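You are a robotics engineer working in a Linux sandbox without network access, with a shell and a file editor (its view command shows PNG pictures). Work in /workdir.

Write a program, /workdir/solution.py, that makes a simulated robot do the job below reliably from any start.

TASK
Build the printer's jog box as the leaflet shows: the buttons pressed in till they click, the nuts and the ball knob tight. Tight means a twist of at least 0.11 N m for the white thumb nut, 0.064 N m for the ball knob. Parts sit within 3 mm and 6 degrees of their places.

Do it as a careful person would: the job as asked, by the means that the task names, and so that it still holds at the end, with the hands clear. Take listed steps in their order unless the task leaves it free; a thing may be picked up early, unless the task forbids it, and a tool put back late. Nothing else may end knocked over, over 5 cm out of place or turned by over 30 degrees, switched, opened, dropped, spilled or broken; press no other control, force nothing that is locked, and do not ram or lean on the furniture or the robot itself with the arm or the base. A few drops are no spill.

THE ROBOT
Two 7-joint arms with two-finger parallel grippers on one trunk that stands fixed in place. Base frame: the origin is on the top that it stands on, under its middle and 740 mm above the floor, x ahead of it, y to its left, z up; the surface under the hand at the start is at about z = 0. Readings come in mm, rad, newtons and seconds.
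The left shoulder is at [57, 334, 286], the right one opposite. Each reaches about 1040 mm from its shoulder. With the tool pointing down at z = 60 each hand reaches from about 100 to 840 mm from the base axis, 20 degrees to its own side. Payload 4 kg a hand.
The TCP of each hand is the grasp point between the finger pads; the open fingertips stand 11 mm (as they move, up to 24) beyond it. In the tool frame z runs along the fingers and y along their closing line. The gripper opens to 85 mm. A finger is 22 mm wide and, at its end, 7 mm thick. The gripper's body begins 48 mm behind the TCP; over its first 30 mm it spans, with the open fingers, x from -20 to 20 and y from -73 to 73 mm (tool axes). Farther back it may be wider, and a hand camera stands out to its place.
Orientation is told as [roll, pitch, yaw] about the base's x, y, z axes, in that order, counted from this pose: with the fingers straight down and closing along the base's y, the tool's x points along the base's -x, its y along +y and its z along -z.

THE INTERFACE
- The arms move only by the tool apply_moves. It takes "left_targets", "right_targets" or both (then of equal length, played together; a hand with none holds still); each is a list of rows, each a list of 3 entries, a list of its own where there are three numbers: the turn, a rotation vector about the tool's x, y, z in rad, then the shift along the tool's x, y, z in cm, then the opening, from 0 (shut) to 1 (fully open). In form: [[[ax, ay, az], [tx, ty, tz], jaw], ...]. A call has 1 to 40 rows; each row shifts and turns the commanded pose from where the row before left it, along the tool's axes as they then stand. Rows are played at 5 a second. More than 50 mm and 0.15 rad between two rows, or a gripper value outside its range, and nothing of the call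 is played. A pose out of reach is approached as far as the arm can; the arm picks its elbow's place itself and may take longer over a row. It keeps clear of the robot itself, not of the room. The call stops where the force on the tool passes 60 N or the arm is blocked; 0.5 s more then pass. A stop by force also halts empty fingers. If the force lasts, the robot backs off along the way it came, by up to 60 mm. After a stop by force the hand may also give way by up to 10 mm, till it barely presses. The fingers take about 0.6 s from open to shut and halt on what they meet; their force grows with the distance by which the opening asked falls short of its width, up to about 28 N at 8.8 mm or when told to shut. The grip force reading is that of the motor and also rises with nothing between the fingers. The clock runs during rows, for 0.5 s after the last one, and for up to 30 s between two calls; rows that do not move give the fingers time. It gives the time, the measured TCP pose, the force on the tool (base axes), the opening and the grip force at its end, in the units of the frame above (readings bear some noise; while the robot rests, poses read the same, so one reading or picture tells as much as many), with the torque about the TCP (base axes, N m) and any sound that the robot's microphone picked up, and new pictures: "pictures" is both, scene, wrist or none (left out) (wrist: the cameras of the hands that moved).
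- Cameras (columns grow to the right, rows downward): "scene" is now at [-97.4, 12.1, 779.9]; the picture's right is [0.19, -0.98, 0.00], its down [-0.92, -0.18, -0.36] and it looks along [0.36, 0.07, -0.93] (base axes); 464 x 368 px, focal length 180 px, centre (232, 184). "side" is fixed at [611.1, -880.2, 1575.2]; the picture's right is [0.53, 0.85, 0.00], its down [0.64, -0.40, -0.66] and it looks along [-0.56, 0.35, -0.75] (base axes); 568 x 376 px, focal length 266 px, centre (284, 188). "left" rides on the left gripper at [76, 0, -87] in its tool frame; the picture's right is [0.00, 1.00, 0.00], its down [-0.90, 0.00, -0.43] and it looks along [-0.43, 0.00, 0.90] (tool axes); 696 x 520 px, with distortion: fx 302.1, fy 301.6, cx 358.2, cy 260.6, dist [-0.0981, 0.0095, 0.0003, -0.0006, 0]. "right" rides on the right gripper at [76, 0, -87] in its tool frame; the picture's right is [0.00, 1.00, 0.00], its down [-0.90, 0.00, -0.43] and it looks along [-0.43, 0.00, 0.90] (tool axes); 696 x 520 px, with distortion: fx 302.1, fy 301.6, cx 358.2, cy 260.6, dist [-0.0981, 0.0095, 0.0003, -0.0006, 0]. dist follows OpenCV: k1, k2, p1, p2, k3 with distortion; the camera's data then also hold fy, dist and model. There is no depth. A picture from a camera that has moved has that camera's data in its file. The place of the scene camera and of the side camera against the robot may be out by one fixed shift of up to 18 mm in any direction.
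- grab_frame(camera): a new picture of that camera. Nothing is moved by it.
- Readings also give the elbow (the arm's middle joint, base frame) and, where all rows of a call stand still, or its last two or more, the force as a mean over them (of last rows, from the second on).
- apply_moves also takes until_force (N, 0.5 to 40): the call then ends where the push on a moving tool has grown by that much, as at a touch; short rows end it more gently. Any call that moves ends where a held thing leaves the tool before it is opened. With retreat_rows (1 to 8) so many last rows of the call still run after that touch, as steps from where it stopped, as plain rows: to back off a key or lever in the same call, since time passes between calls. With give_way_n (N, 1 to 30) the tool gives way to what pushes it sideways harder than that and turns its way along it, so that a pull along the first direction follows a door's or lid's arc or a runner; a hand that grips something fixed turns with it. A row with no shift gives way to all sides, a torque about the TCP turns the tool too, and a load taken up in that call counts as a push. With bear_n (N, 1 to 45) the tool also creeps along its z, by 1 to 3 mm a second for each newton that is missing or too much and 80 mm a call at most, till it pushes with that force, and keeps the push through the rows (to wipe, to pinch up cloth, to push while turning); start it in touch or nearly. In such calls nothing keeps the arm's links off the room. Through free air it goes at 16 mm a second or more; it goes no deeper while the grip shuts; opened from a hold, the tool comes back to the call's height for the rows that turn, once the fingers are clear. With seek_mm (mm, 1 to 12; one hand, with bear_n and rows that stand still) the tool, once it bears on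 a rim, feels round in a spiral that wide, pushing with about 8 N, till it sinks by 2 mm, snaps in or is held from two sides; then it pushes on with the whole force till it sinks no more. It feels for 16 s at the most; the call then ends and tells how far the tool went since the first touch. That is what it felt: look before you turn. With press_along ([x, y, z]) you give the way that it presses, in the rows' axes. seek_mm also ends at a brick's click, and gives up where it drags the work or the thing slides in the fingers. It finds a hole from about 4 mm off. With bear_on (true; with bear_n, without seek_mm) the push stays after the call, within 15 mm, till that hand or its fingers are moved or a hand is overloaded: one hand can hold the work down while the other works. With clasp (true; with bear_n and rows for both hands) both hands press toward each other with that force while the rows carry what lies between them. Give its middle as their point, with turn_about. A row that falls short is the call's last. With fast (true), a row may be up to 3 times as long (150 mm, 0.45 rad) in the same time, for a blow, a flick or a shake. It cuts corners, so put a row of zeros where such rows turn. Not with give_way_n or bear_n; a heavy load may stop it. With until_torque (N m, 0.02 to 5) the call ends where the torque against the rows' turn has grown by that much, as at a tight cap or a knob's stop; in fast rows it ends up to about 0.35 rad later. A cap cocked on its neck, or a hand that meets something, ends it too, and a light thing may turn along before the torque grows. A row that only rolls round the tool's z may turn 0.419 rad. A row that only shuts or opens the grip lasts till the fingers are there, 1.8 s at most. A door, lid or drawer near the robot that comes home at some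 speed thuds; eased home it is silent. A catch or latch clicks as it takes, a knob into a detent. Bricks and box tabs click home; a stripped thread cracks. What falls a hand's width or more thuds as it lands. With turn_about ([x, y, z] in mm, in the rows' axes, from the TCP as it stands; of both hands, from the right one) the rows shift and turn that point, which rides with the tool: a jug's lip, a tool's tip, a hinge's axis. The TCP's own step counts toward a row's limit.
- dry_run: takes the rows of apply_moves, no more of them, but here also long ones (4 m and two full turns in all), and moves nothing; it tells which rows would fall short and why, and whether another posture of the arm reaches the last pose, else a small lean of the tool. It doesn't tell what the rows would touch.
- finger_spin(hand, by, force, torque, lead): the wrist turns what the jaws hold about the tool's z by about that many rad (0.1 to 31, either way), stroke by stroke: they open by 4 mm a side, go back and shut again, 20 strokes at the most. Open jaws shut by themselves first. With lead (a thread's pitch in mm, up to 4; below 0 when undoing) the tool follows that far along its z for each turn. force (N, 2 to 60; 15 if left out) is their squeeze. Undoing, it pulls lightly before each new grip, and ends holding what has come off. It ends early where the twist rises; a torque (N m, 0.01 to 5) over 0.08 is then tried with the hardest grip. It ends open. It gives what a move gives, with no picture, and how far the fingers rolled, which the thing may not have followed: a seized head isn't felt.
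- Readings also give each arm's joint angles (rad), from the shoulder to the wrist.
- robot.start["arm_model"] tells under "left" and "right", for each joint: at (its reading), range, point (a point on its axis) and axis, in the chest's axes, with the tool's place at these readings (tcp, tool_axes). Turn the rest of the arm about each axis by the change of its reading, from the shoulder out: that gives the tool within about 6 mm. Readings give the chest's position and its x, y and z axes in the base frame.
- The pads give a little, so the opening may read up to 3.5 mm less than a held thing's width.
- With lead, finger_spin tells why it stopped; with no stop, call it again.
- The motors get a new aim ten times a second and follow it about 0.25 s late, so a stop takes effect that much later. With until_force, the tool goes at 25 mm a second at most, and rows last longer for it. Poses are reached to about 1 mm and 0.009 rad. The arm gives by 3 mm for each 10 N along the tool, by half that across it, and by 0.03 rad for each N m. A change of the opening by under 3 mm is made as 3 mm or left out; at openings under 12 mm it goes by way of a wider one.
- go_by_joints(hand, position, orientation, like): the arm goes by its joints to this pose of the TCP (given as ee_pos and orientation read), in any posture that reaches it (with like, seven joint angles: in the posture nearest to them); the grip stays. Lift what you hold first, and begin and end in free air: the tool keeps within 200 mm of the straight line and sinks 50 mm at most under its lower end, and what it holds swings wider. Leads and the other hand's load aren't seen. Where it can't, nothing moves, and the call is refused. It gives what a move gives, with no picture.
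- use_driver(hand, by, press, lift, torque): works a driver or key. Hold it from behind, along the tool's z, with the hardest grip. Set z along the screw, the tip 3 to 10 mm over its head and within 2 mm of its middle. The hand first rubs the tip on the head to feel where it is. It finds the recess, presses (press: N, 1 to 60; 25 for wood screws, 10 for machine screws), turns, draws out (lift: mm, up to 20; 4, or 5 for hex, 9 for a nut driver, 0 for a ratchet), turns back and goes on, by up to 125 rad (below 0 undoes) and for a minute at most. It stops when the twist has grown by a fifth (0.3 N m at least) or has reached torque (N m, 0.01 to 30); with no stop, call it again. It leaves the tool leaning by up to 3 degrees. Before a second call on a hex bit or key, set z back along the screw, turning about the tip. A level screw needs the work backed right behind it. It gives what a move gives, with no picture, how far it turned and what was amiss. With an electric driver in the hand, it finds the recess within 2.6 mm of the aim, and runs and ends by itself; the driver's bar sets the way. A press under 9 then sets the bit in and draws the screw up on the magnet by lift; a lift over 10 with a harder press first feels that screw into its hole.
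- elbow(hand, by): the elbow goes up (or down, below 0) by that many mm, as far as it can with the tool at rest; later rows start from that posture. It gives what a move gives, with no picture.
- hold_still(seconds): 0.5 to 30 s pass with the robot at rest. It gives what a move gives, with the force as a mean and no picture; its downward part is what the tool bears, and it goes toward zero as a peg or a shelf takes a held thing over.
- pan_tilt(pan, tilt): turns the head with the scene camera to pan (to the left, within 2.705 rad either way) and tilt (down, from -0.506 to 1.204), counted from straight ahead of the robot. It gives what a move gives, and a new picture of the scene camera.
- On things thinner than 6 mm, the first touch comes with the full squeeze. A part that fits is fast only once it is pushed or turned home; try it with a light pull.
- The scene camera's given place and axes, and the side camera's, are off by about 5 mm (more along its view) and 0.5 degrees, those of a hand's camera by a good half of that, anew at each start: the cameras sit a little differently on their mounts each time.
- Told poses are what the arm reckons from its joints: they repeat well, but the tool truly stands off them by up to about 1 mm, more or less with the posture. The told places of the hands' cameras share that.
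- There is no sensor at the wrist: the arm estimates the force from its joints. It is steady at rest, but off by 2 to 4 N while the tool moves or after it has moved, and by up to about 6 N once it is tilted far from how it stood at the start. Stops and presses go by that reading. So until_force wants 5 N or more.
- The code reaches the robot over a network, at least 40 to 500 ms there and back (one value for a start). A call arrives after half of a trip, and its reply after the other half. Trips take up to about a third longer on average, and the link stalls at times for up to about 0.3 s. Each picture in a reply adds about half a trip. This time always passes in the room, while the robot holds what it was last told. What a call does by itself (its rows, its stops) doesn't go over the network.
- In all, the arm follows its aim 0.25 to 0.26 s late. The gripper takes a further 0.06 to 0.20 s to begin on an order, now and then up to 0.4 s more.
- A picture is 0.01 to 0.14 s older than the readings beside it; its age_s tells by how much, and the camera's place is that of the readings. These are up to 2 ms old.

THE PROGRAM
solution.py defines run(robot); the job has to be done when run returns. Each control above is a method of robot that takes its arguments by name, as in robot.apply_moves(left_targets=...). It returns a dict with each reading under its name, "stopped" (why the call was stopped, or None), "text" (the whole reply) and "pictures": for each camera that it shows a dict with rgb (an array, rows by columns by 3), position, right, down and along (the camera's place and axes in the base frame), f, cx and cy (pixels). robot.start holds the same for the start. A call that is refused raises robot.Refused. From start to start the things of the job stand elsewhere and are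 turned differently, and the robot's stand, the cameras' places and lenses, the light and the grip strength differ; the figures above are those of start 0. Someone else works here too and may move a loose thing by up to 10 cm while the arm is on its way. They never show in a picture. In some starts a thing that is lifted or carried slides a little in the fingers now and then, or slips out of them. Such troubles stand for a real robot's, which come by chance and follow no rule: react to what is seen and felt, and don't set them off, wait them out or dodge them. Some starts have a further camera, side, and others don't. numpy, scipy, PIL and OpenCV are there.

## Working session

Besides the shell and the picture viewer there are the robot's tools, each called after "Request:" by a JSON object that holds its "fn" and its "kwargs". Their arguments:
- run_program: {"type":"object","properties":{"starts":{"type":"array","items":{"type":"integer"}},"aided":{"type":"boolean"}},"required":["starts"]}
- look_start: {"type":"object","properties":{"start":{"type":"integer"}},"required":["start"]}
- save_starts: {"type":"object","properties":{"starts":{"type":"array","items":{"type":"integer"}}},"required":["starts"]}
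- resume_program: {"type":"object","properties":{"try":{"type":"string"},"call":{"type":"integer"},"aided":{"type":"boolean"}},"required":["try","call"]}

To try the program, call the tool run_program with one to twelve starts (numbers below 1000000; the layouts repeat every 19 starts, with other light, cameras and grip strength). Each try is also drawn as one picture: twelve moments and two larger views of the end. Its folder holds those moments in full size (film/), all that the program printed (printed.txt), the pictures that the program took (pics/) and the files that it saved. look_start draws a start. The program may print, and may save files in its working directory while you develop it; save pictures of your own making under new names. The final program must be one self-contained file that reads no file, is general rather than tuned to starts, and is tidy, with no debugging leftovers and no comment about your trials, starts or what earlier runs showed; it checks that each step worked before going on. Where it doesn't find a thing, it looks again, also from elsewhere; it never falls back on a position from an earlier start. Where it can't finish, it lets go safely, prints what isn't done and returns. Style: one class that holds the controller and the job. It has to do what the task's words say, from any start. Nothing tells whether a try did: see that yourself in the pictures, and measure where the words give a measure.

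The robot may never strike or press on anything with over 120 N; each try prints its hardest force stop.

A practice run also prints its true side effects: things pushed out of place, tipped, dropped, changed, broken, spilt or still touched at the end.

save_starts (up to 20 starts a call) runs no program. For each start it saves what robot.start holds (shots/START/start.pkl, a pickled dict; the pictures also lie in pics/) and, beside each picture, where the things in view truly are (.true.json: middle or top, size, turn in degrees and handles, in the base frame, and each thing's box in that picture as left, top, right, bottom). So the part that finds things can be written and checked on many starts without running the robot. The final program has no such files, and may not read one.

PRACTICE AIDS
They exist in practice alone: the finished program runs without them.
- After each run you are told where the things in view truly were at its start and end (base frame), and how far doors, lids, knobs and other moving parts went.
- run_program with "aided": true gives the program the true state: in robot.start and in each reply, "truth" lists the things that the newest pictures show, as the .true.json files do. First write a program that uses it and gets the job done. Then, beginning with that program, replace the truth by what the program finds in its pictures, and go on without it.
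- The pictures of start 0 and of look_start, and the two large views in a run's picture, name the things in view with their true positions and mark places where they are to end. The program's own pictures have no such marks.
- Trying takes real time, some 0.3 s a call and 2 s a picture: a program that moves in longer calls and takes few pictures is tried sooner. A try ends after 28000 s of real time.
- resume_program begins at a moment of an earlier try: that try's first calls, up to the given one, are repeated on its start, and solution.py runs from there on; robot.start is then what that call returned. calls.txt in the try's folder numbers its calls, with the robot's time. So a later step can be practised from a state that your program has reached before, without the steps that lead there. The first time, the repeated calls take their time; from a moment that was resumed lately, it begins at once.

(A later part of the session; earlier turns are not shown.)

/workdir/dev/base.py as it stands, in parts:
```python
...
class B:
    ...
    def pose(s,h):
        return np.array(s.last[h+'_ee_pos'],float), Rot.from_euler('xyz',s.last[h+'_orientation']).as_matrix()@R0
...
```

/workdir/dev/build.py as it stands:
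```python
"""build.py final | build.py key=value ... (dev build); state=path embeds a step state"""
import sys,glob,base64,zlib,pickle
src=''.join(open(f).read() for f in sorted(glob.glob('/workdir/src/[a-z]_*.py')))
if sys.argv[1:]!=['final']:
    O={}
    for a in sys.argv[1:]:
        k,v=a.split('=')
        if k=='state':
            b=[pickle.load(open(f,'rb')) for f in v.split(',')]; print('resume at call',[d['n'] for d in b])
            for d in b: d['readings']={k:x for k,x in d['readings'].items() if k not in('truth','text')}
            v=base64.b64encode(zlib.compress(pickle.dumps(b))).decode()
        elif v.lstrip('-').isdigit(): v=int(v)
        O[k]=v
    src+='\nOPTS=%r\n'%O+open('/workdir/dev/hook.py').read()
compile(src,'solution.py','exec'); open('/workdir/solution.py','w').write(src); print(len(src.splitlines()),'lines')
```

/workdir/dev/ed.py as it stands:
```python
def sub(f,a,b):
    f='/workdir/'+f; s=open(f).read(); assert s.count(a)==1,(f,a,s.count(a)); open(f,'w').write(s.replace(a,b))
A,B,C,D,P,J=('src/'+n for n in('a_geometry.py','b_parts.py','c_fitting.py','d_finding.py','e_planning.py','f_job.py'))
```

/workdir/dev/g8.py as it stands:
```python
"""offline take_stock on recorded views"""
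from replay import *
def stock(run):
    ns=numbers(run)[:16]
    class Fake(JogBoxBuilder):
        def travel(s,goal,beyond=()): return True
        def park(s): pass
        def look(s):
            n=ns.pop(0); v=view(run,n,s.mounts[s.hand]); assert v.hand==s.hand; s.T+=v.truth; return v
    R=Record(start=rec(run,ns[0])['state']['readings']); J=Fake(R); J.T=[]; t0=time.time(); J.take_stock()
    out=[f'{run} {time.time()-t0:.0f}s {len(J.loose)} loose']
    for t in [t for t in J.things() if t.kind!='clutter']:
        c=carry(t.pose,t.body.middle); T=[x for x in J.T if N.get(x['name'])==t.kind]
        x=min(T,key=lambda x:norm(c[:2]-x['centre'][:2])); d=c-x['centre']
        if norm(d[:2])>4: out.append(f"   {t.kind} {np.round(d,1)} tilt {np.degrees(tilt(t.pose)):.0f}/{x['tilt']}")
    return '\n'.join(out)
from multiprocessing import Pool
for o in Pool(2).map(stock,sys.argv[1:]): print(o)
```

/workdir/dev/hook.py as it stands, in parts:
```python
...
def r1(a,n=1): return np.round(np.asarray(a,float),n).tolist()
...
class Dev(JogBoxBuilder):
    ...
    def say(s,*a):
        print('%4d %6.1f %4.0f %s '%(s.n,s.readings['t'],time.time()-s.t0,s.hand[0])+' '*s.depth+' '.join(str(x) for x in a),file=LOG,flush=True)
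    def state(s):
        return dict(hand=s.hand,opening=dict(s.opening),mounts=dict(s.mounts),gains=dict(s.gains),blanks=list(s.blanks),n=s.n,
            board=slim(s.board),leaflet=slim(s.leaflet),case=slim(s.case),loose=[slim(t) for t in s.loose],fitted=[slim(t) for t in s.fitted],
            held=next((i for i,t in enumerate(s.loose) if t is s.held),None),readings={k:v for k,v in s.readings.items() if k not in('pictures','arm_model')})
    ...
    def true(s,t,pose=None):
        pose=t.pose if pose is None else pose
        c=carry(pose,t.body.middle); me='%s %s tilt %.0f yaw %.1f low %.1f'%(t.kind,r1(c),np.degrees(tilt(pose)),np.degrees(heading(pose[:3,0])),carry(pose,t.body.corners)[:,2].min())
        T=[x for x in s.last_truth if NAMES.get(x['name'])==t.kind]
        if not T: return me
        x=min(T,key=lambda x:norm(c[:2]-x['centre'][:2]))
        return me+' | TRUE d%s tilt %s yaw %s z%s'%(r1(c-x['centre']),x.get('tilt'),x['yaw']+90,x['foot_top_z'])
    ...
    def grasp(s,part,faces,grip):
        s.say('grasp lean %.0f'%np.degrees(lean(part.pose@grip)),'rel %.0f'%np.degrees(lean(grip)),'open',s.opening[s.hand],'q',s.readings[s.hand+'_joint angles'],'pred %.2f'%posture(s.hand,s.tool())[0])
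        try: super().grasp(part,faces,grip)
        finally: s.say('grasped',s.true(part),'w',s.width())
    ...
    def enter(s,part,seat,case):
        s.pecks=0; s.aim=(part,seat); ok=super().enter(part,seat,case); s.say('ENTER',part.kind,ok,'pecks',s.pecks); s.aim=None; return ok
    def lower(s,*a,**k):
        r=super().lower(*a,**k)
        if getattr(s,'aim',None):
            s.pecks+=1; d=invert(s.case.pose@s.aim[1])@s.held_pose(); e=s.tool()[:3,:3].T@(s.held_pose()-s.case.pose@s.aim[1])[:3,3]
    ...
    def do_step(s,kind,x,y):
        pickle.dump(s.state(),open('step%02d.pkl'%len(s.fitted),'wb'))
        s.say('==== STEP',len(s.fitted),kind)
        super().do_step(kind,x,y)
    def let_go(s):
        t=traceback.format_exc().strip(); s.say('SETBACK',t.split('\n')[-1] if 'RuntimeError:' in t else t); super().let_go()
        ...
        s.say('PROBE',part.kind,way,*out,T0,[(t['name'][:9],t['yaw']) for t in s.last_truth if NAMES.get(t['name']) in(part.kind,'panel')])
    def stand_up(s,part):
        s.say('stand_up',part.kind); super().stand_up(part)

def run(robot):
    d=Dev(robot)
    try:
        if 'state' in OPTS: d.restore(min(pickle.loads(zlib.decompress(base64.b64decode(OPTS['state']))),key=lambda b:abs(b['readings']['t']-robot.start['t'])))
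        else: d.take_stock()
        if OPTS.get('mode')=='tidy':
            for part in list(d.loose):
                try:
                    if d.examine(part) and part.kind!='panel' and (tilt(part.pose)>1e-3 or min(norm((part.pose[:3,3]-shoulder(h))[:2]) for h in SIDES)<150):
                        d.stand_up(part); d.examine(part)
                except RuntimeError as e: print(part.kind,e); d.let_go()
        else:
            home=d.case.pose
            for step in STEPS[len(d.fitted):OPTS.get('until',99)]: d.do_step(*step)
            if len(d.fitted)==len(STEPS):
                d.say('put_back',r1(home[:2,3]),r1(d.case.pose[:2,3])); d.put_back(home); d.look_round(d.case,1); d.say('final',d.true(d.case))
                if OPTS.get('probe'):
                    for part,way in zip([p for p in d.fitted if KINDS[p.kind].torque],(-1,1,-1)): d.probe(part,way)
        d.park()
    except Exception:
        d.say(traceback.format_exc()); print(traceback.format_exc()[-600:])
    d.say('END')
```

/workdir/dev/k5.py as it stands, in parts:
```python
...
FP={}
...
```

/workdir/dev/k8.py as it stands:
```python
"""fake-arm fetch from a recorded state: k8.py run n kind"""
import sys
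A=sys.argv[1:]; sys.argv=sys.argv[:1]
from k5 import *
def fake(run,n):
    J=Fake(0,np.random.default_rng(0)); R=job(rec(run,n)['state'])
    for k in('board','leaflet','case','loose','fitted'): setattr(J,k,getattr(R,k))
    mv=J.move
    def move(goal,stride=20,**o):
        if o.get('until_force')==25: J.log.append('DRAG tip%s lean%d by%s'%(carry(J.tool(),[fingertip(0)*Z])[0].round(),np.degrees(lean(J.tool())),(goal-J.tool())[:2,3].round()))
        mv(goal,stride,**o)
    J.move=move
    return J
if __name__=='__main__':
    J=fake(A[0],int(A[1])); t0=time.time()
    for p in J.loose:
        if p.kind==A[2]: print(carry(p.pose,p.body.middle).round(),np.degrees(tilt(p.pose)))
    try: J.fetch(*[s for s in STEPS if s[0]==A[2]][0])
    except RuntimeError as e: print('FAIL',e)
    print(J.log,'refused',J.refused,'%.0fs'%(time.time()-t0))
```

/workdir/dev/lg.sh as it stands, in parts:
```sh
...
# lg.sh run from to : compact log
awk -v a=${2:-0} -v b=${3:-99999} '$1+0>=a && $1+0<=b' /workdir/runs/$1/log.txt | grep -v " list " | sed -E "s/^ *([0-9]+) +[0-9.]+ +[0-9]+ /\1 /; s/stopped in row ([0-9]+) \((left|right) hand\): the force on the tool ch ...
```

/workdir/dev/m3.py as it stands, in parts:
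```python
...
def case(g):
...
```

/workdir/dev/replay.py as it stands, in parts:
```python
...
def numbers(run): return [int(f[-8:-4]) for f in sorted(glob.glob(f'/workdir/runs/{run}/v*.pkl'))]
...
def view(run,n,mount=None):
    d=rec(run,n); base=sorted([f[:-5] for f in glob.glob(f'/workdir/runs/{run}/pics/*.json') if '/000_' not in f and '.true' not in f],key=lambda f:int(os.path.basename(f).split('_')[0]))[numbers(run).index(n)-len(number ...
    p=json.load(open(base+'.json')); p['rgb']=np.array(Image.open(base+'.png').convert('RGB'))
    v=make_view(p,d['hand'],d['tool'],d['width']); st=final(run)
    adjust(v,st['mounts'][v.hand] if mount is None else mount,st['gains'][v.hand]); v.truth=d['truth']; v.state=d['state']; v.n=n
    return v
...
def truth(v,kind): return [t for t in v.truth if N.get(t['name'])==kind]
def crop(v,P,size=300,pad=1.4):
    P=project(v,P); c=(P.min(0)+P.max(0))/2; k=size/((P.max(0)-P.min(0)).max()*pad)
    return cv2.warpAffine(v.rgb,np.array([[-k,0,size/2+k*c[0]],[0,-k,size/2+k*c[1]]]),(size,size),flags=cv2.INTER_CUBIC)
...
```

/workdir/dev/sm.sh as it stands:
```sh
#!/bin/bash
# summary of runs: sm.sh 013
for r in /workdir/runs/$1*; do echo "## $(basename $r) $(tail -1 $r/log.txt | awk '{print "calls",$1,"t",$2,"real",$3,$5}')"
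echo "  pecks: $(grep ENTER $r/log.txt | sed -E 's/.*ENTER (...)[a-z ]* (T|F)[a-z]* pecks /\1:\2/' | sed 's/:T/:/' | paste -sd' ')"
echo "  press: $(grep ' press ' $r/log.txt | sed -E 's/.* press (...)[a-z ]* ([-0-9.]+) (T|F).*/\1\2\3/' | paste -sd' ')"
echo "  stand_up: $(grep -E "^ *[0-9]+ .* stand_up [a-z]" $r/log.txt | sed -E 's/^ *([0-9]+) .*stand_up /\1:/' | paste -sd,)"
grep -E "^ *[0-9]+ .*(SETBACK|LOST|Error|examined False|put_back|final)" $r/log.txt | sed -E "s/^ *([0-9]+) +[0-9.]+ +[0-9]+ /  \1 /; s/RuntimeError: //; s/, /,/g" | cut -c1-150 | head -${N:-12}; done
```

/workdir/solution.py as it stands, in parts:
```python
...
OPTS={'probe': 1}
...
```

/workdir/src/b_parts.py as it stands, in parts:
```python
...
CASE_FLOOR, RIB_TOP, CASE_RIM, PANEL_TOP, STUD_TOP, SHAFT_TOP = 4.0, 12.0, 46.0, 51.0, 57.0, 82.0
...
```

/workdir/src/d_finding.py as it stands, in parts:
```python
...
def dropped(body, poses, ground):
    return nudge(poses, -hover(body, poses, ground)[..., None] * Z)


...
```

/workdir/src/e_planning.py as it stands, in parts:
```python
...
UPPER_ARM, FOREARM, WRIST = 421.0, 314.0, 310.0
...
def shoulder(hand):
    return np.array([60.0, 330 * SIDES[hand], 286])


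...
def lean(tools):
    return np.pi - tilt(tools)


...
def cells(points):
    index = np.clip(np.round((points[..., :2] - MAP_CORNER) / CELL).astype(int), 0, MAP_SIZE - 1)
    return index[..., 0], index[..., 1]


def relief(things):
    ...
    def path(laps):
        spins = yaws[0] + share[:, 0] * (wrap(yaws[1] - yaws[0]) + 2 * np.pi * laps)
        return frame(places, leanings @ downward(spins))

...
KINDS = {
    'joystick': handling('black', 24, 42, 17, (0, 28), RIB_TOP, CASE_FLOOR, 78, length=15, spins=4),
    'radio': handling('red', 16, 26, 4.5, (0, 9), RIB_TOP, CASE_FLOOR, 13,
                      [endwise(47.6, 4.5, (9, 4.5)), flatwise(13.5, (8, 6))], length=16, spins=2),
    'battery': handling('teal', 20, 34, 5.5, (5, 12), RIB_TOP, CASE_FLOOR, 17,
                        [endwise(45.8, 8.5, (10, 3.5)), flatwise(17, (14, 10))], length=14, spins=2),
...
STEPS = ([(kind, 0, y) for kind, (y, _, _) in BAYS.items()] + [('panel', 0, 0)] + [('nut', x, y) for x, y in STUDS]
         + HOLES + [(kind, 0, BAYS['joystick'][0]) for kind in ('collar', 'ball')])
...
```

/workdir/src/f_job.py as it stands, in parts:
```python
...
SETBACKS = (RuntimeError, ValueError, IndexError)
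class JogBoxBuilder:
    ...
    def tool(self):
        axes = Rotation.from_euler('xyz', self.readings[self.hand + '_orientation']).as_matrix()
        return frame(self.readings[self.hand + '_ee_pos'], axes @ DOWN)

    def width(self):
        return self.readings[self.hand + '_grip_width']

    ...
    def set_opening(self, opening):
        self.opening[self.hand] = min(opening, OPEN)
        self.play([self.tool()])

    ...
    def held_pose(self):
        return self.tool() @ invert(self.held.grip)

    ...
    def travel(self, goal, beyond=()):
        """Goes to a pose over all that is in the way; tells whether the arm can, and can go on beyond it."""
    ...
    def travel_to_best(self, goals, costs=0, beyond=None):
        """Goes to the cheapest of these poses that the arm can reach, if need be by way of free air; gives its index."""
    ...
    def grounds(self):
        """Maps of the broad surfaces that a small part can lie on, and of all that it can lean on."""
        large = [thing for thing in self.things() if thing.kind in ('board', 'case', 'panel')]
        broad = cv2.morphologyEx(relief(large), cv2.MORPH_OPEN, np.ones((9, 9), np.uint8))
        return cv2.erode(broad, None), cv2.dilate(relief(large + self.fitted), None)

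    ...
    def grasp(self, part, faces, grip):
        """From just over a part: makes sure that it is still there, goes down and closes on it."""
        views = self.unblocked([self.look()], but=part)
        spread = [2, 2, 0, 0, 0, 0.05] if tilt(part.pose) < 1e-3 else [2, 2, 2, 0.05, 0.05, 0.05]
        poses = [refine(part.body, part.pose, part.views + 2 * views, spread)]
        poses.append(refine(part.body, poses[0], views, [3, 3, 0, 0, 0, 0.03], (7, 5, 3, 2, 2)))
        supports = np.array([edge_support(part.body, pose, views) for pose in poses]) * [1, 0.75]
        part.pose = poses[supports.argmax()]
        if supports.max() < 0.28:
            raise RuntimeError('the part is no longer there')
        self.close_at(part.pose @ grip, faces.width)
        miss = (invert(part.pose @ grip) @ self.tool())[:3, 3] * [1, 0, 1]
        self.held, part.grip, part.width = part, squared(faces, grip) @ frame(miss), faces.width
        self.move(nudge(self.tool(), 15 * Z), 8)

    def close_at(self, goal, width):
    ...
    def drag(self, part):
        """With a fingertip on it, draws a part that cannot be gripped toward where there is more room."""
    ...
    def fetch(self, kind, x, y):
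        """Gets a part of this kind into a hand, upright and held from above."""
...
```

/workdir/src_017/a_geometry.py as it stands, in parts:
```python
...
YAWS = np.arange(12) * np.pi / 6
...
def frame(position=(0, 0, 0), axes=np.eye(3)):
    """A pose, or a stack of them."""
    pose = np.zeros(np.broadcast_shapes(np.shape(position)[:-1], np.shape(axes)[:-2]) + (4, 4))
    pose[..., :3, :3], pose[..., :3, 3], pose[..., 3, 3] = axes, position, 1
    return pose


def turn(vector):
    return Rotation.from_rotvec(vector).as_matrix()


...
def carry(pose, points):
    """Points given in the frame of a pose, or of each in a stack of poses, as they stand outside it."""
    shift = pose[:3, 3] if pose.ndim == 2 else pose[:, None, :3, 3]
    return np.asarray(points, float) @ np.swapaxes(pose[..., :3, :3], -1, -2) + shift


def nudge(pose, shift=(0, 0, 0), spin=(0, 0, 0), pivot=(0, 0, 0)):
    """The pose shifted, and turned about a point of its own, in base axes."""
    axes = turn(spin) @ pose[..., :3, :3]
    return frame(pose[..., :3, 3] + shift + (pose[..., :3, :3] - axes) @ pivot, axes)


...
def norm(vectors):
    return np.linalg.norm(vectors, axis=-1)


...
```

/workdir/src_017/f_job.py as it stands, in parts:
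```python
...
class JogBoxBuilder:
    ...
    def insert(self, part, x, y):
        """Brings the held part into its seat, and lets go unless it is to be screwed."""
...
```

```bash
cd /workdir/dev; python - <<'E'
from ed import *
sub(J,"        self.move(nudge(self.tool(), 15 * Z), 8)\n","        self.move(nudge(self.tool(), 15 * Z - 8 * self.tool()[:3, 2]), 8)\n")
H='dev/hook.py'
sub(H,'''    def stand_up(s,part):
''','''    def drag(s,part):
        s.say('DRAG',s.true(part)); super().drag(part)
    def salvage(s,*a):
        s.say('salvage?'); super().salvage(*a)
    def drop_test(s,step,rng,box):
        """fetch a part and let it fall over the case"""
        for _ in range(3):
            try:
                part=s.fetch(*step); how=KINDS[part.kind]
                spot=s.case.pose[:3,3]+[*box,SHAFT_TOP+12+rng.uniform(-25,0)*(len(s.fitted)<3)]
                poses=frame(spot,turn(rng.normal(size=3)*[.15,.15,0])@turn(np.outer(rng.uniform(0,7)+YAWS,Z)))
                s.travel_to_best(poses@part.grip); part.pose=dropped(part.body,s.held_pose(),s.grounds()[0]); s.held=None
                s.set_opening(s.width()+20); s.say('DROPPED',part.kind,'at',r1(box)); s.mishaps=[]; return
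            except SETBACKS: s.let_go()
    def stand_up(s,part):
''')
sub(H,'''        else:
            home=d.case.pose
''','''        elif OPTS.get('mode')=='drop':
            rng=np.random.default_rng(int(abs(robot.start['left_ee_pos'][0]*10+d.case.pose[1,3])))
            for step,count in zip(STEPS[len(d.fitted):],eval(str(OPTS['drops']))):
                for k in range(count): d.drop_test(step,rng,rng.uniform(-1,1,2)*[48,92] if k<count-1 else np.array(step[1:])+rng.uniform(-1,1,2)*[35,12])
                d.do_step(*step)
        else:
            home=d.case.pose
''')
sub(H,"s.pecks=0; s.aim=(part,seat); ok=super().enter(part,seat,case); s.say('ENTER',part.kind,ok,'pecks',s.pecks); s.aim=None; return ok","s.pecks=0; s.aim=(part,seat)\n        try: ok=super().enter(part,seat,case)\n        finally: s.aim=None\n        s.say('ENTER',part.kind,ok,'pecks',s.pecks); return ok")
sub(H,"'rel %.0f'%np.degrees(lean(grip)),","'rel %.0f'%np.degrees(lean(grip)),'w',faces.width,")
E
sed -i 's/SETBACK|LOST|Error|examined False|put_back|final/SETBACK|LOST|Error|examined False|put_back|final|DRAG/' sm.sh
(python k8.py 017_start42 84 radio & python g8.py 008_start3 | tail -4; wait); cd ..; python dev/build.py mode=drop drops=[3,2,2]
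```

```text
008_start3 25s 14 loose
   leaflet [-5.4 -0.3 -0.5] tilt 0/0
[102. 329.   8.] 0.0
FAIL there is no way for the arm
['DRAG tip[121. 315.  11.] lean57 by[40.  0.]', 'l50/w47'] refused 52 28s
1879 lines
```

```bash
cd /workdir/dev; cat > /tmp/t.py <<'E'
import sys; sys.path.insert(0,'/workdir/dev')
from k8 import *
J=fake('017_start42',84); r0=J.reaches; k=[0]
def reaches(poses):
    ok=r0(poses)
    if not ok and J.held and k[0]<4:
        k[0]+=1; T=np.array(poses); p=carry(T,FP[round(J.width())][0]); q=carry(T,FP[round(J.width())][1])
        print(J.tool()[:3,2:].round(2).T,norm(p[...,:2]-(60,330)).min(1)[:8].round(),norm(q[...,:2]-(60,330)).min().round(),norm(T[:,:3,3]-WRIST*T[:,:3,2]-shoulder(J.hand))[:8].round())
    return ok
J.reaches=reaches
try: J.fetch(*STEPS[0])
except RuntimeError as e: print(e,J.log)
E
python /tmp/t.py
```

```text
[[ -0.67  -0.37  -0.64]
 [145.8  337.01  40.71]] [55. 55. 55. 55. 55. 55. 55. 60.] 64.0 [320. 319. 318. 318. 319. 320. 320. 325.]
[[ -0.67  -0.37  -0.64]
 [145.8  337.01  40.71]] [55. 55. 55. 55. 55. 55. 58. 73.] 63.0 [320. 319. 318. 318. 318. 319. 321. 329.]
[[ -0.67  -0.37  -0.64]
 [145.8  337.01  40.71]] [55. 55. 55. 55. 55. 55. 55. 61.] 64.0 [320. 319. 318. 318. 319. 320. 321. 324.]
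[[ -0.67  -0.37  -0.64]
 [145.8  337.01  40.71]] [55. 55. 55. 55. 55. 55. 58. 74.] 63.0 [320. 319. 318. 318. 318. 318. 321. 329.]
there is no way for the arm ['DRAG tip[121. 315.  11.] lean57 by[40.  0.]', 'l50/w47']
```

```bash
cd /workdir/dev; python - <<'E'
from ed import *
sub(J,'''                    return index
            self.travel(frame((380''','''                    return index
            self.move(self.tool() @ frame(-20 * Z), 5, until_force=20)
            self.travel(frame((380''')
E
python k8.py 017_start42 84 radio; cd ..; python dev/build.py mode=drop drops=[3,2,2]
```

```text
[102. 329.   8.] 0.0
['DRAG tip[121. 315.  11.] lean57 by[40.  0.]', 'l50/w47', 'put(297,156)50', 'l0/w26'] refused 28 17s
1880 lines
```

Request:
{"fn": "run_program", "kwargs": {"starts": [42,56,39,0,5,8], "aided": true}}

```text
start 42: the program ran to its end; ended at 3457 s after 1668 calls; force stops 0; side effects: none; picture: runs/018_start42/film.png
truly, at the start (base frame, mm): joystick unit middle [269.0, 245.0, 47.0], turned 149.0 degrees; battery block middle [137.0, 231.0, 9.0], turned -18.0 degrees; radio module middle [175.0, 311.0, 11.0], turned -164.0 degrees; button panel middle [407.0, 250.0, 33.0], turned -90.0 degrees; dust collar middle [478.0, -314.0, 14.0], turned 159.0 degrees; white thumb nut middle [442.0, -1.0, 15.0], turned -105.0 degrees; white thumb nut middle [484.0, -78.0, 15.0], turned -47.0 degrees; ball knob middle [415.0, -257.0, 23.0], turned 26.0 degrees; white push button middle [215.0, -134.0, 22.0], turned -91.0 degrees; green push button middle [279.0, -222.0, 22.0], turned -145.0 degrees; stop button middle [286.0, -427.0, 20.0], turned 63.0 degrees; jog box leaflet middle [618.0, 40.0, 133.0], turned -91.0 degrees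; jog box case middle [340.0, 0.0, 36.0], turned -90.0 degrees; jog box parts board middle [340.0, 0.0, 10.0], turned -90.0 degrees
truly, at the end (base frame, mm): joystick unit middle [269.0, 245.0, 47.0], turned 149.0 degrees; battery block middle [137.0, 231.0, 9.0], turned -18.0 degrees; radio module middle [326.0, -62.0, 23.0], turned 114.0 degrees; button panel middle [407.0, 250.0, 33.0], turned -90.0 degrees; ball knob middle [415.0, -257.0, 23.0], turned 26.0 degrees; white push button middle [215.0, -134.0, 22.0], turned -91.0 degrees; green push button middle [279.0, -222.0, 22.0], turned -145.0 degrees; yellow push button middle [267.0, -369.0, 22.0], turned 36.0 degrees; black push button middle [170.0, -251.0, 13.0], turned 122.0 degrees; black push button middle [197.0, -364.0, 22.0], turned 4.0 degrees; stop button middle [286.0, -427.0, 20.0], turned 63.0 degrees; yellow cloth middle [310.0, -631.0, 21.0], its own corners [[252.0, -695.0, 1.0], [227.0, -628.0, 1.0], [382.0, -640.0, 1.0], [358.0, -745.0, 2.0]], 24% lying open; jog box case middle [340.0, 0.0, 36.0], turned -90.0 degrees; jog box parts board middle [340.0, 0.0, 10.0], turned -90.0 degrees; printed cone middle [660.0, 580.0, 35.0], turned -90.0 degrees; trial print middle [680.0, 500.0, 45.0], turned -76.0 degrees
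radio: the part is nowhere to be seen
radio: the part is nowhere to be seen
radio: the part is nowhere to be seen
radio: the part is nowhere to be seen
radio: the part is nowhere to be seen
radio: the part is nowhere to be seen
radio: the part is nowhere to be seen
Traceback (most recent call last):
  File "solution.py", line 1869, in run
    d.do_step(*step)
    ~~~~~~~~~^^^^^^^
  File "solution.py", line 1824, in do_step
    super().do_step(kind,x,y)
    ~~~~~~~~~~~~~~~^^^^^^^^^^
  File "solution.py", line 1693, in do_step
    raise RuntimeError(f'the {kind} could not be fitted')
RuntimeError: the radio could not be fitted

start 56: the program ran to its end; ended at 6870 s after 3102 calls; force stops 0; side effects: none; picture: runs/018_start56/film.png
truly, at the start (base frame, mm): joystick unit middle [50.0, 233.0, 39.0], turned -18.0 degrees; radio module middle [192.0, 441.0, 11.0], turned -21.0 degrees; button panel middle [357.0, 300.0, 33.0], turned -90.0 degrees; dust collar middle [431.0, -293.0, 14.0], turned 12.0 degrees; white thumb nut middle [407.0, -75.0, 15.0], turned 157.0 degrees; white thumb nut middle [425.0, -169.0, 15.0], turned -136.0 degrees; ball knob middle [378.0, -233.0, 23.0], turned 19.0 degrees; yellow push button middle [221.0, -175.0, 22.0], turned 117.0 degrees; black push button middle [296.0, -334.0, 14.0], turned -121.0 degrees; black push button middle [282.0, -227.0, 22.0], turned -130.0 degrees; jog box leaflet middle [569.0, 53.0, 133.0], turned -94.0 degrees; jog box case middle [290.0, 50.0, 36.0], turned -90.0 degrees; jog box parts board middle [290.0, 50.0, 10.0], turned -90.0 degrees; purple filament reel middle [575.0, -662.0, 99.0], turned -40.0 degrees
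truly, at the end (base frame, mm): joystick unit middle [287.0, 98.0, 51.0], turned 1.0 degrees; battery block middle [290.0, 29.0, 21.0], turned -90.0 degrees; radio module middle [291.0, -27.0, 19.0], turned -89.0 degrees; button panel middle [357.0, 300.0, 33.0], turned -90.0 degrees; dust collar middle [431.0, -293.0, 14.0], turned 12.0 degrees; white thumb nut middle [407.0, -75.0, 15.0], turned 157.0 degrees; white thumb nut middle [425.0, -169.0, 15.0], turned -136.0 degrees; ball knob middle [378.0, -233.0, 23.0], turned 19.0 degrees; white push button middle [215.0, -335.0, 13.0], turned -152.0 degrees; green push button middle [156.0, -310.0, 22.0], turned 123.0 degrees; black push button middle [296.0, -334.0, 14.0], turned -121.0 degrees; stop button middle [11.0, -106.0, 20.0], turned -28.0 degrees; yellow cloth middle [259.0, -581.0, 21.0], its own corners [[202.0, -645.0, 1.0], [177.0, -578.0, 1.0], [332.0, -590.0, 1.0], [308.0, -695.0, 2.0]], 24% lying open; purple filament reel middle [575.0, -662.0, 99.0], turned -40.0 degrees; yellow filament reel middle [580.0, -670.0, 33.0], turned -90.0 degrees; trial print middle [630.0, 550.0, 45.0], turned -76.0 degrees
radio: the part is nowhere to be seen
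radio: the part is nowhere to be seen
radio: the part is nowhere to be seen
battery: the fingers did not close on the part
joystick: there is no way for the arm
joystick: there is no way for the arm
joystick: the part is nowhere to be seen

start 39: the program ran to its end; ended at 1019 s after 574 calls; force stops 0; side effects: none; picture: runs/018_start39/film.png
truly, at the start (base frame, mm): joystick unit middle [290.0, 375.0, 47.0], turned 28.0 degrees; battery block middle [186.0, 307.0, 14.0], turned -87.0 degrees; radio module middle [159.0, 425.0, 7.0], turned 157.0 degrees; button panel middle [407.0, 350.0, 33.0], turned -90.0 degrees; dust collar middle [396.0, -291.0, 6.0], turned -46.0 degrees; white thumb nut middle [496.0, -91.0, 9.0], turned 164.0 degrees; white thumb nut middle [465.0, 122.0, 15.0], turned 171.0 degrees; ball knob middle [576.0, -224.0, 15.0], turned 121.0 degrees; white push button middle [303.0, -220.0, 22.0], turned 159.0 degrees; green push button middle [134.0, -42.0, 14.0], turned -173.0 degrees; yellow push button middle [296.0, -50.0, 22.0], turned 2.0 degrees; black push button middle [365.0, -167.0, 22.0], turned -8.0 degrees; black push button middle [322.0, -114.0, 22.0], turned -148.0 degrees; trial print middle [680.0, 600.0, 45.0], turned -76.0 degrees; jog box case middle [340.0, 100.0, 36.0], turned -90.0 degrees; jog box parts board middle [340.0, 100.0, 10.0], turned -90.0 degrees
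truly, at the end (base frame, mm): joystick unit middle [344.0, 159.0, 51.0], turned -85.0 degrees; battery block middle [350.0, 92.0, 21.0], turned -85.0 degrees; radio module middle [356.0, 37.0, 19.0], turned -85.0 degrees; button panel middle [407.0, 350.0, 33.0], turned -90.0 degrees; white thumb nut middle [465.0, 122.0, 15.0], turned 171.0 degrees; yellow cloth middle [309.0, -531.0, 21.0], its own corners [[252.0, -595.0, 1.0], [227.0, -528.0, 1.0], [382.0, -540.0, 1.0], [358.0, -645.0, 2.0]], 24% lying open; purple filament reel middle [625.0, -612.0, 99.0], turned -40.0 degrees; yellow filament reel middle [630.0, -620.0, 33.0], turned -90.0 degrees; printed cone middle [660.0, 680.0, 35.0], turned -90.0 degrees
joystick: the part slipped out of the fingers

start 0: the program ran to its end; ended at 3415 s after 1834 calls; force stops 0; side effects: none; picture: runs/018_start0/film.png
truly, at the start (base frame, mm): joystick unit middle [267.0, 335.0, 47.0], turned 73.0 degrees; battery block middle [206.0, 297.0, 17.0], turned -177.0 degrees; button panel middle [407.0, 350.0, 33.0], turned -90.0 degrees; dust collar middle [462.0, -331.0, 6.0], turned -13.0 degrees; white thumb nut middle [408.0, -74.0, 15.0], turned 68.0 degrees; white thumb nut middle [452.0, -90.0, 15.0], turned 29.0 degrees; ball knob middle [501.0, -203.0, 15.0], turned 121.0 degrees; white push button middle [144.0, -44.0, 14.0], turned -134.0 degrees; green push button middle [296.0, -309.0, 14.0], turned -59.0 degrees; yellow push button middle [293.0, -135.0, 22.0], turned -49.0 degrees; black push button middle [170.0, -134.0, 14.0], turned -116.0 degrees; black push button middle [62.0, -104.0, 14.0], turned -149.0 degrees; stop button middle [254.0, -218.0, 28.0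], turned 22.0 degrees; jog box leaflet middle [616.0, 109.0, 133.0], turned -91.0 degrees; jog box case middle [340.0, 100.0, 36.0], turned -90.0 degrees; jog box parts board middle [340.0, 100.0, 10.0], turned -90.0 degrees
truly, at the end (base frame, mm): joystick unit middle [267.0, 335.0, 47.0], turned 73.0 degrees; battery block middle [206.0, 297.0, 17.0], turned -177.0 degrees; radio module middle [279.0, 2.0, 61.0], turned -71.0 degrees; button panel middle [407.0, 350.0, 33.0], turned -90.0 degrees; dust collar middle [462.0, -331.0, 6.0], turned -13.0 degrees; white thumb nut middle [408.0, -74.0, 15.0], turned 68.0 degrees; ball knob middle [501.0, -203.0, 15.0], turned 121.0 degrees; white push button middle [144.0, -44.0, 14.0], turned -134.0 degrees; green push button middle [296.0, -309.0, 14.0], turned -59.0 degrees; yellow push button middle [293.0, -135.0, 22.0], turned -49.0 degrees; black push button middle [170.0, -134.0, 14.0], turned -116.0 degrees; black push button middle [62.0, -104.0, 14.0], turned -149.0 degrees; stop button middle [254.0, -218.0, 28.0], turned 22.0 degrees; yellow cloth middle [309.0, -531.0, 21.0], its own corners [[252.0, -595.0, 1.0], [227.0, -528.0, 1.0], [382.0, -540.0, 1.0], [358.0, -645.0, 2.0]], 24% lying open; jog box case middle [340.0, 100.0, 36.0], turned -90.0 degrees; jog box parts board middle [340.0, 100.0, 10.0], turned -90.0 degrees
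radio: the part is nowhere to be seen
radio: the part is nowhere to be seen
radio: the part is nowhere to be seen
radio: the part is nowhere to be seen
radio: the part is nowhere to be seen
radio: the part is nowhere to be seen
radio: the part is nowhere to be seen
Traceback (most recent call last):
  File "solution.py", line 1869, in run
    d.do_step(*step)
    ~~~~~~~~~^^^^^^^
  File "solution.py", line 1824, in do_step
    super().do_step(kind,x,y)
    ~~~~~~~~~~~~~~~^^^^^^^^^^
  File "solution.py", line 1693, in do_step
    raise RuntimeError(f'the {kind} could not be fitted')
RuntimeError: the radio could not be fitted

start 5: the program ran to its end; ended at 3109 s after 1685 calls; force stops 0; side effects: none; picture: runs/018_start5/film.png
truly, at the start (base frame, mm): joystick unit middle [164.0, 101.0, 43.0], turned 121.0 degrees; battery block middle [175.0, 188.0, 13.0], turned -52.0 degrees; radio module middle [217.0, 270.0, 15.0], turned -156.0 degrees; button panel middle [407.0, 200.0, 33.0], turned -90.0 degrees; dust collar middle [374.0, -289.0, 14.0], turned 23.0 degrees; white thumb nut middle [380.0, -240.0, 15.0], turned 6.0 degrees; white thumb nut middle [456.0, -28.0, 15.0], turned 45.0 degrees; ball knob middle [571.0, -327.0, 15.0], turned -23.0 degrees; white push button middle [225.0, -381.0, 22.0], turned 127.0 degrees; green push button middle [215.0, -202.0, 22.0], turned -45.0 degrees; yellow push button middle [331.0, -401.0, 22.0], turned 140.0 degrees; black push button middle [244.0, -283.0, 22.0], turned 162.0 degrees; stop button middle [317.0, -207.0, 28.0], turned 178.0 degrees; jog box leaflet middle [620.0, -47.0, 133.0], turned -88.0 degrees; jog box case middle [340.0, -50.0, 36.0], turned -90.0 degrees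; jog box parts board middle [340.0, -50.0, 10.0], turned -90.0 degrees
truly, at the end (base frame, mm): joystick unit middle [164.0, 101.0, 43.0], turned 121.0 degrees; battery block middle [175.0, 188.0, 13.0], turned -52.0 degrees; radio module middle [385.0, -126.0, 38.0], turned 68.0 degrees; button panel middle [407.0, 200.0, 33.0], turned -90.0 degrees; dust collar middle [374.0, -289.0, 14.0], turned 23.0 degrees; white thumb nut middle [380.0, -240.0, 15.0], turned 6.0 degrees; white push button middle [225.0, -381.0, 22.0], turned 127.0 degrees; green push button middle [215.0, -202.0, 22.0], turned -45.0 degrees; yellow push button middle [331.0, -401.0, 22.0], turned 140.0 degrees; black push button middle [244.0, -283.0, 22.0], turned 162.0 degrees; black push button middle [118.0, -191.0, 14.0], turned 104.0 degrees; stop button middle [317.0, -207.0, 28.0], turned 178.0 degrees; jog box case middle [340.0, -50.0, 36.0], turned -90.0 degrees; jog box parts board middle [340.0, -50.0, 10.0], turned -90.0 degrees; carriage parts board middle [255.0, -50.0, -211.0], turned -90.0 degrees; jog box leaflet middle [620.0, -47.0, 133.0], turned -88.0 degrees
radio: the part is nowhere to be seen
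radio: the part is nowhere to be seen
radio: the part is nowhere to be seen
radio: the part is nowhere to be seen
radio: the part is nowhere to be seen
radio: the part is nowhere to be seen
radio: the part is nowhere to be seen
Traceback (most recent call last):
  File "solution.py", line 1869, in run
    d.do_step(*step)
    ~~~~~~~~~^^^^^^^
  File "solution.py", line 1824, in do_step
    super().do_step(kind,x,y)
    ~~~~~~~~~~~~~~~^^^^^^^^^^
  File "solution.py", line 1693, in do_step
    raise RuntimeError(f'the {kind} could not be fitted')
RuntimeError: the radio could not be fitted

start 8: the program ran to its end; ended at 3031 s after 1642 calls; force stops 0; side effects: none; picture: runs/018_start8/film.png
truly, at the start (base frame, mm): joystick unit middle [228.0, 260.0, 47.0], turned -88.0 degrees; radio module middle [249.0, 363.0, 15.0], turned -32.0 degrees; button panel middle [407.0, 250.0, 33.0], turned -90.0 degrees; dust collar middle [467.0, -373.0, 13.0], turned 51.0 degrees; white thumb nut middle [455.0, -51.0, 15.0], turned -62.0 degrees; white thumb nut middle [482.0, 44.0, 15.0], turned 64.0 degrees; ball knob middle [393.0, -357.0, 23.0], turned -104.0 degrees; white push button middle [240.0, -252.0, 22.0], turned 78.0 degrees; green push button middle [344.0, -233.0, 22.0], turned -123.0 degrees; yellow push button middle [338.0, -165.0, 22.0], turned -167.0 degrees; black push button middle [180.0, -223.0, 13.0], turned 90.0 degrees; stop button middle [316.0, -332.0, 28.0], turned -87.0 degrees; jog box leaflet middle [619.0, -39.0, 133.0], turned -88.0 degrees; jog box case middle [340.0, 0.0, 36.0], turned -90.0 degrees; jog box parts board middle [340.0, 0.0, 10.0], turned -90.0 degrees
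truly, at the end (base frame, mm): joystick unit middle [228.0, 260.0, 47.0], turned -88.0 degrees; battery block middle [117.0, 156.0, 9.0], turned -92.0 degrees; radio module middle [383.0, 28.0, 19.0], turned 179.0 degrees; button panel middle [407.0, 250.0, 33.0], turned -90.0 degrees; dust collar middle [467.0, -373.0, 13.0], turned 50.0 degrees; white thumb nut middle [455.0, -51.0, 15.0], turned -62.0 degrees; white thumb nut middle [482.0, 44.0, 15.0], turned 64.0 degrees; ball knob middle [393.0, -357.0, 23.0], turned -104.0 degrees; white push button middle [240.0, -252.0, 22.0], turned 78.0 degrees; green push button middle [344.0, -233.0, 22.0], turned -123.0 degrees; yellow push button middle [338.0, -165.0, 22.0], turned -168.0 degrees; black push button middle [128.0, -222.0, 14.0], turned 171.0 degrees; black push button middle [180.0, -223.0, 13.0], turned 90.0 degrees; stop button middle [316.0, -332.0, 28.0], turned -87.0 degrees; jog box case middle [341.0, 0.0, 36.0], turned -90.0 degrees; jog box parts board middle [340.0, 0.0, 10.0], turned -90.0 degrees
radio: the part is nowhere to be seen
radio: the part is nowhere to be seen
radio: the part is nowhere to be seen
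radio: the part is nowhere to be seen
radio: the part is nowhere to be seen
radio: the part is nowhere to be seen
radio: the part is nowhere to be seen
Traceback (most recent call last):
  File "solution.py", line 1869, in run
    d.do_step(*step)
    ~~~~~~~~~^^^^^^^
  File "solution.py", line 1824, in do_step
    super().do_step(kind,x,y)
    ~~~~~~~~~~~~~~~^^^^^^^^^^
  File "solution.py", line 1693, in do_step
    raise RuntimeError(f'the {kind} could not be fitted')
RuntimeError: the radio could not be fitted
```

```bash
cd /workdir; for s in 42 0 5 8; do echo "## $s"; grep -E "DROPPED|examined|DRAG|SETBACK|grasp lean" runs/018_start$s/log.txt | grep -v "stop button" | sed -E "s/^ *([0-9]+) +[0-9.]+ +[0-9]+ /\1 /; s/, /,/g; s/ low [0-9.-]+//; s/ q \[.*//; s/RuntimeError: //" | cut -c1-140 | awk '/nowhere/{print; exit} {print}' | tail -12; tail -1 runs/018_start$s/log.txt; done
```

```text
## 42
60 l examined True radio [175.8,310.7,12.0] tilt 18 yaw -73.7 | TRUE d[0.8,-0.3,1.0] tilt 19 yaw -74.0 z[0.0,21.0] like 0.43
63 l grasp lean 40 rel 42 w 26 open 40
79 l examined True radio [451.0,-159.3,15.5] tilt 0 yaw 28.6 | TRUE d[0.0,-0.3,0.5] tilt 0 yaw 209.0 z[8.0,22.0] like 0.55
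82 l grasp lean 0 rel 0 w 26 open 40
94 l DROPPED radio at [-41.3,-62.6]
109 l examined False radio [297.1,-62.7,22.7] tilt 10 yaw 4.8 | TRUE d[-28.9,-0.7,-0.3] tilt 180 yaw 204.0 z[16.0,30.0] like 0.01
225 r SETBACK the part is nowhere to be seen
1668 3457.2 4854 r END
## 0
60 l examined True radio [154.8,424.7,7.2] tilt 0 yaw 83.6 | TRUE d[-0.2,-0.3,0.2] tilt 0 yaw 83.0 z[0.0,14.0] like 0.50
63 l grasp lean 30 rel 30 w 26 open 40
64 l SETBACK the part is no longer there
80 l examined True radio [123.0,475.6,7.8] tilt 0 yaw -96.8 | TRUE d[1.0,-0.4,0.8] tilt 0 yaw 83.0 z[0.0,14.0] like 0.45
83 l grasp lean 20 rel 20 w 26 open 40
103 l examined True radio [252.6,-74.6,15.6] tilt 0 yaw 150.1 | TRUE d[0.6,0.4,0.6] tilt 0 yaw -30.0 z[8.0,22.0] like 0.57
106 l grasp lean 0 rel 0 w 26 open 40
113 l SETBACK the part slipped out of the fingers
130 l examined False radio [293.2,42.2,22.2] tilt 8 yaw -173.3 | TRUE d[14.2,40.2,-38.8] tilt 0 yaw 19.0 z[54.0,68.0] like 0.02
219 l examined False radio [294.8,17.7,29.4] tilt 5 yaw 83.4 | TRUE d[15.8,15.7,-31.6] tilt 0 yaw 19.0 z[54.0,68.0] 
261 r SETBACK the part is nowhere to be seen
1834 3414.5 5186 r END
## 5
60 l examined True radio [217.6,270.7,16.3] tilt 0 yaw 113.6 | TRUE d[0.6,0.7,1.3] tilt 0 yaw -66.0 z[8.0,22.0] like 0.53
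65 r grasp lean 0 rel 0 w 26 open 40
66 r SETBACK the part is no longer there
84 l examined True radio [241.2,188.8,16.2] tilt 0 yaw -65.6 | TRUE d[0.2,-0.2,1.2] tilt 0 yaw -65.0 z[8.0,22.0] like 0.44
89 r grasp lean 0 rel 0 w 26 open 40
98 r DROPPED radio at [46.5,-31.2]
113 r examined False radio [388.1,-80.7,22.1] tilt 9 yaw -119.4 | TRUE d[3.1,45.3,-15.9] tilt 112 yaw 158.0 z[11.0,65.0] like 0.00
227 r SETBACK the part is nowhere to be seen
1685 3108.8 4611 r END
## 8
119 l examined True radio [374.7,58.4,21.5] tilt 180 yaw -102.0 | TRUE d[-0.3,-4.6,0.5] tilt 168 yaw 257.0 z[10.0,31.0] like 0.25
124 r grasp lean 33 rel 147 w 26 open 33
142 r examined True radio [446.5,-180.2,32.0] tilt 90 yaw -63.7 | TRUE d[0.5,1.8,0.0] tilt 90 yaw 263.0 z[8.0,56.0] like 0.46
151 l grasp lean 60 rel 90 w 13.5 open 27.5
172 l examined True radio [426.2,-200.0,20.7] tilt 91 yaw -119.5 | TRUE d[-0.8,-0.0,-0.3] tilt 90 yaw 240.0 z[8.0,34.0] like 0.46
175 l grasp lean 51 rel 42 w 47.6 open 61.6
197 l examined True radio [426.5,-199.7,15.7] tilt 0 yaw -90.0 | TRUE d[-0.5,-0.7,0.7] tilt 0 yaw 270.0 z[8.0,22.0] like 0.47
200 l grasp lean 0 rel 0 w 26 open 40
212 l DROPPED radio at [29.7,24.2]
227 l examined False radio [366.9,24.2,25.1] tilt 19 yaw -101.5 | TRUE d[-16.1,-3.8,6.1] tilt 0 yaw 269.0 z[12.0,26.0] like 0.00
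280 l examined False radio [385.0,7.0,39.6] tilt 3 yaw -2.3 | TRUE d[2.0,-21.0,20.6] tilt 0 yaw 269.0 z[12.0,26.0] 
370 r SETBACK the part is nowhere to be seen
1642 3031.1 4543 r END
```

```bash
cd /workdir/dev; cat > k9.py <<'E'
"""crops round the true part for the last views before call n: k9.py kind run:n ..."""
from replay import *
def before(run,n,k=2):
    ns=[m for m in numbers(run) if m<=n][-k:]; return [view(run,m) for m in ns]
if __name__=='__main__':
    rows=[]
    for a in sys.argv[2:]:
        run,n=a.split(':'); row=[]
        for v in before(run,int(n),5)[::2]+before(run,int(n),5)[1:2]:
            T=truth(v,sys.argv[1]); c=np.array(T[0]['centre']) if T else v.state['case']['pose'][:3,3]
            row.append(crop(v,c+45*np.array([X,Y,-X,-Y]),280,1.2))
        rows.append(np.hstack(row))
    Image.fromarray(np.vstack(rows)).save('/tmp/a.png')
E
rm -f /tmp/a.png; python k9.py radio 018_start42:109 018_start0:130 018_start5:113 018_start8:227
```

```text
(no output)
```

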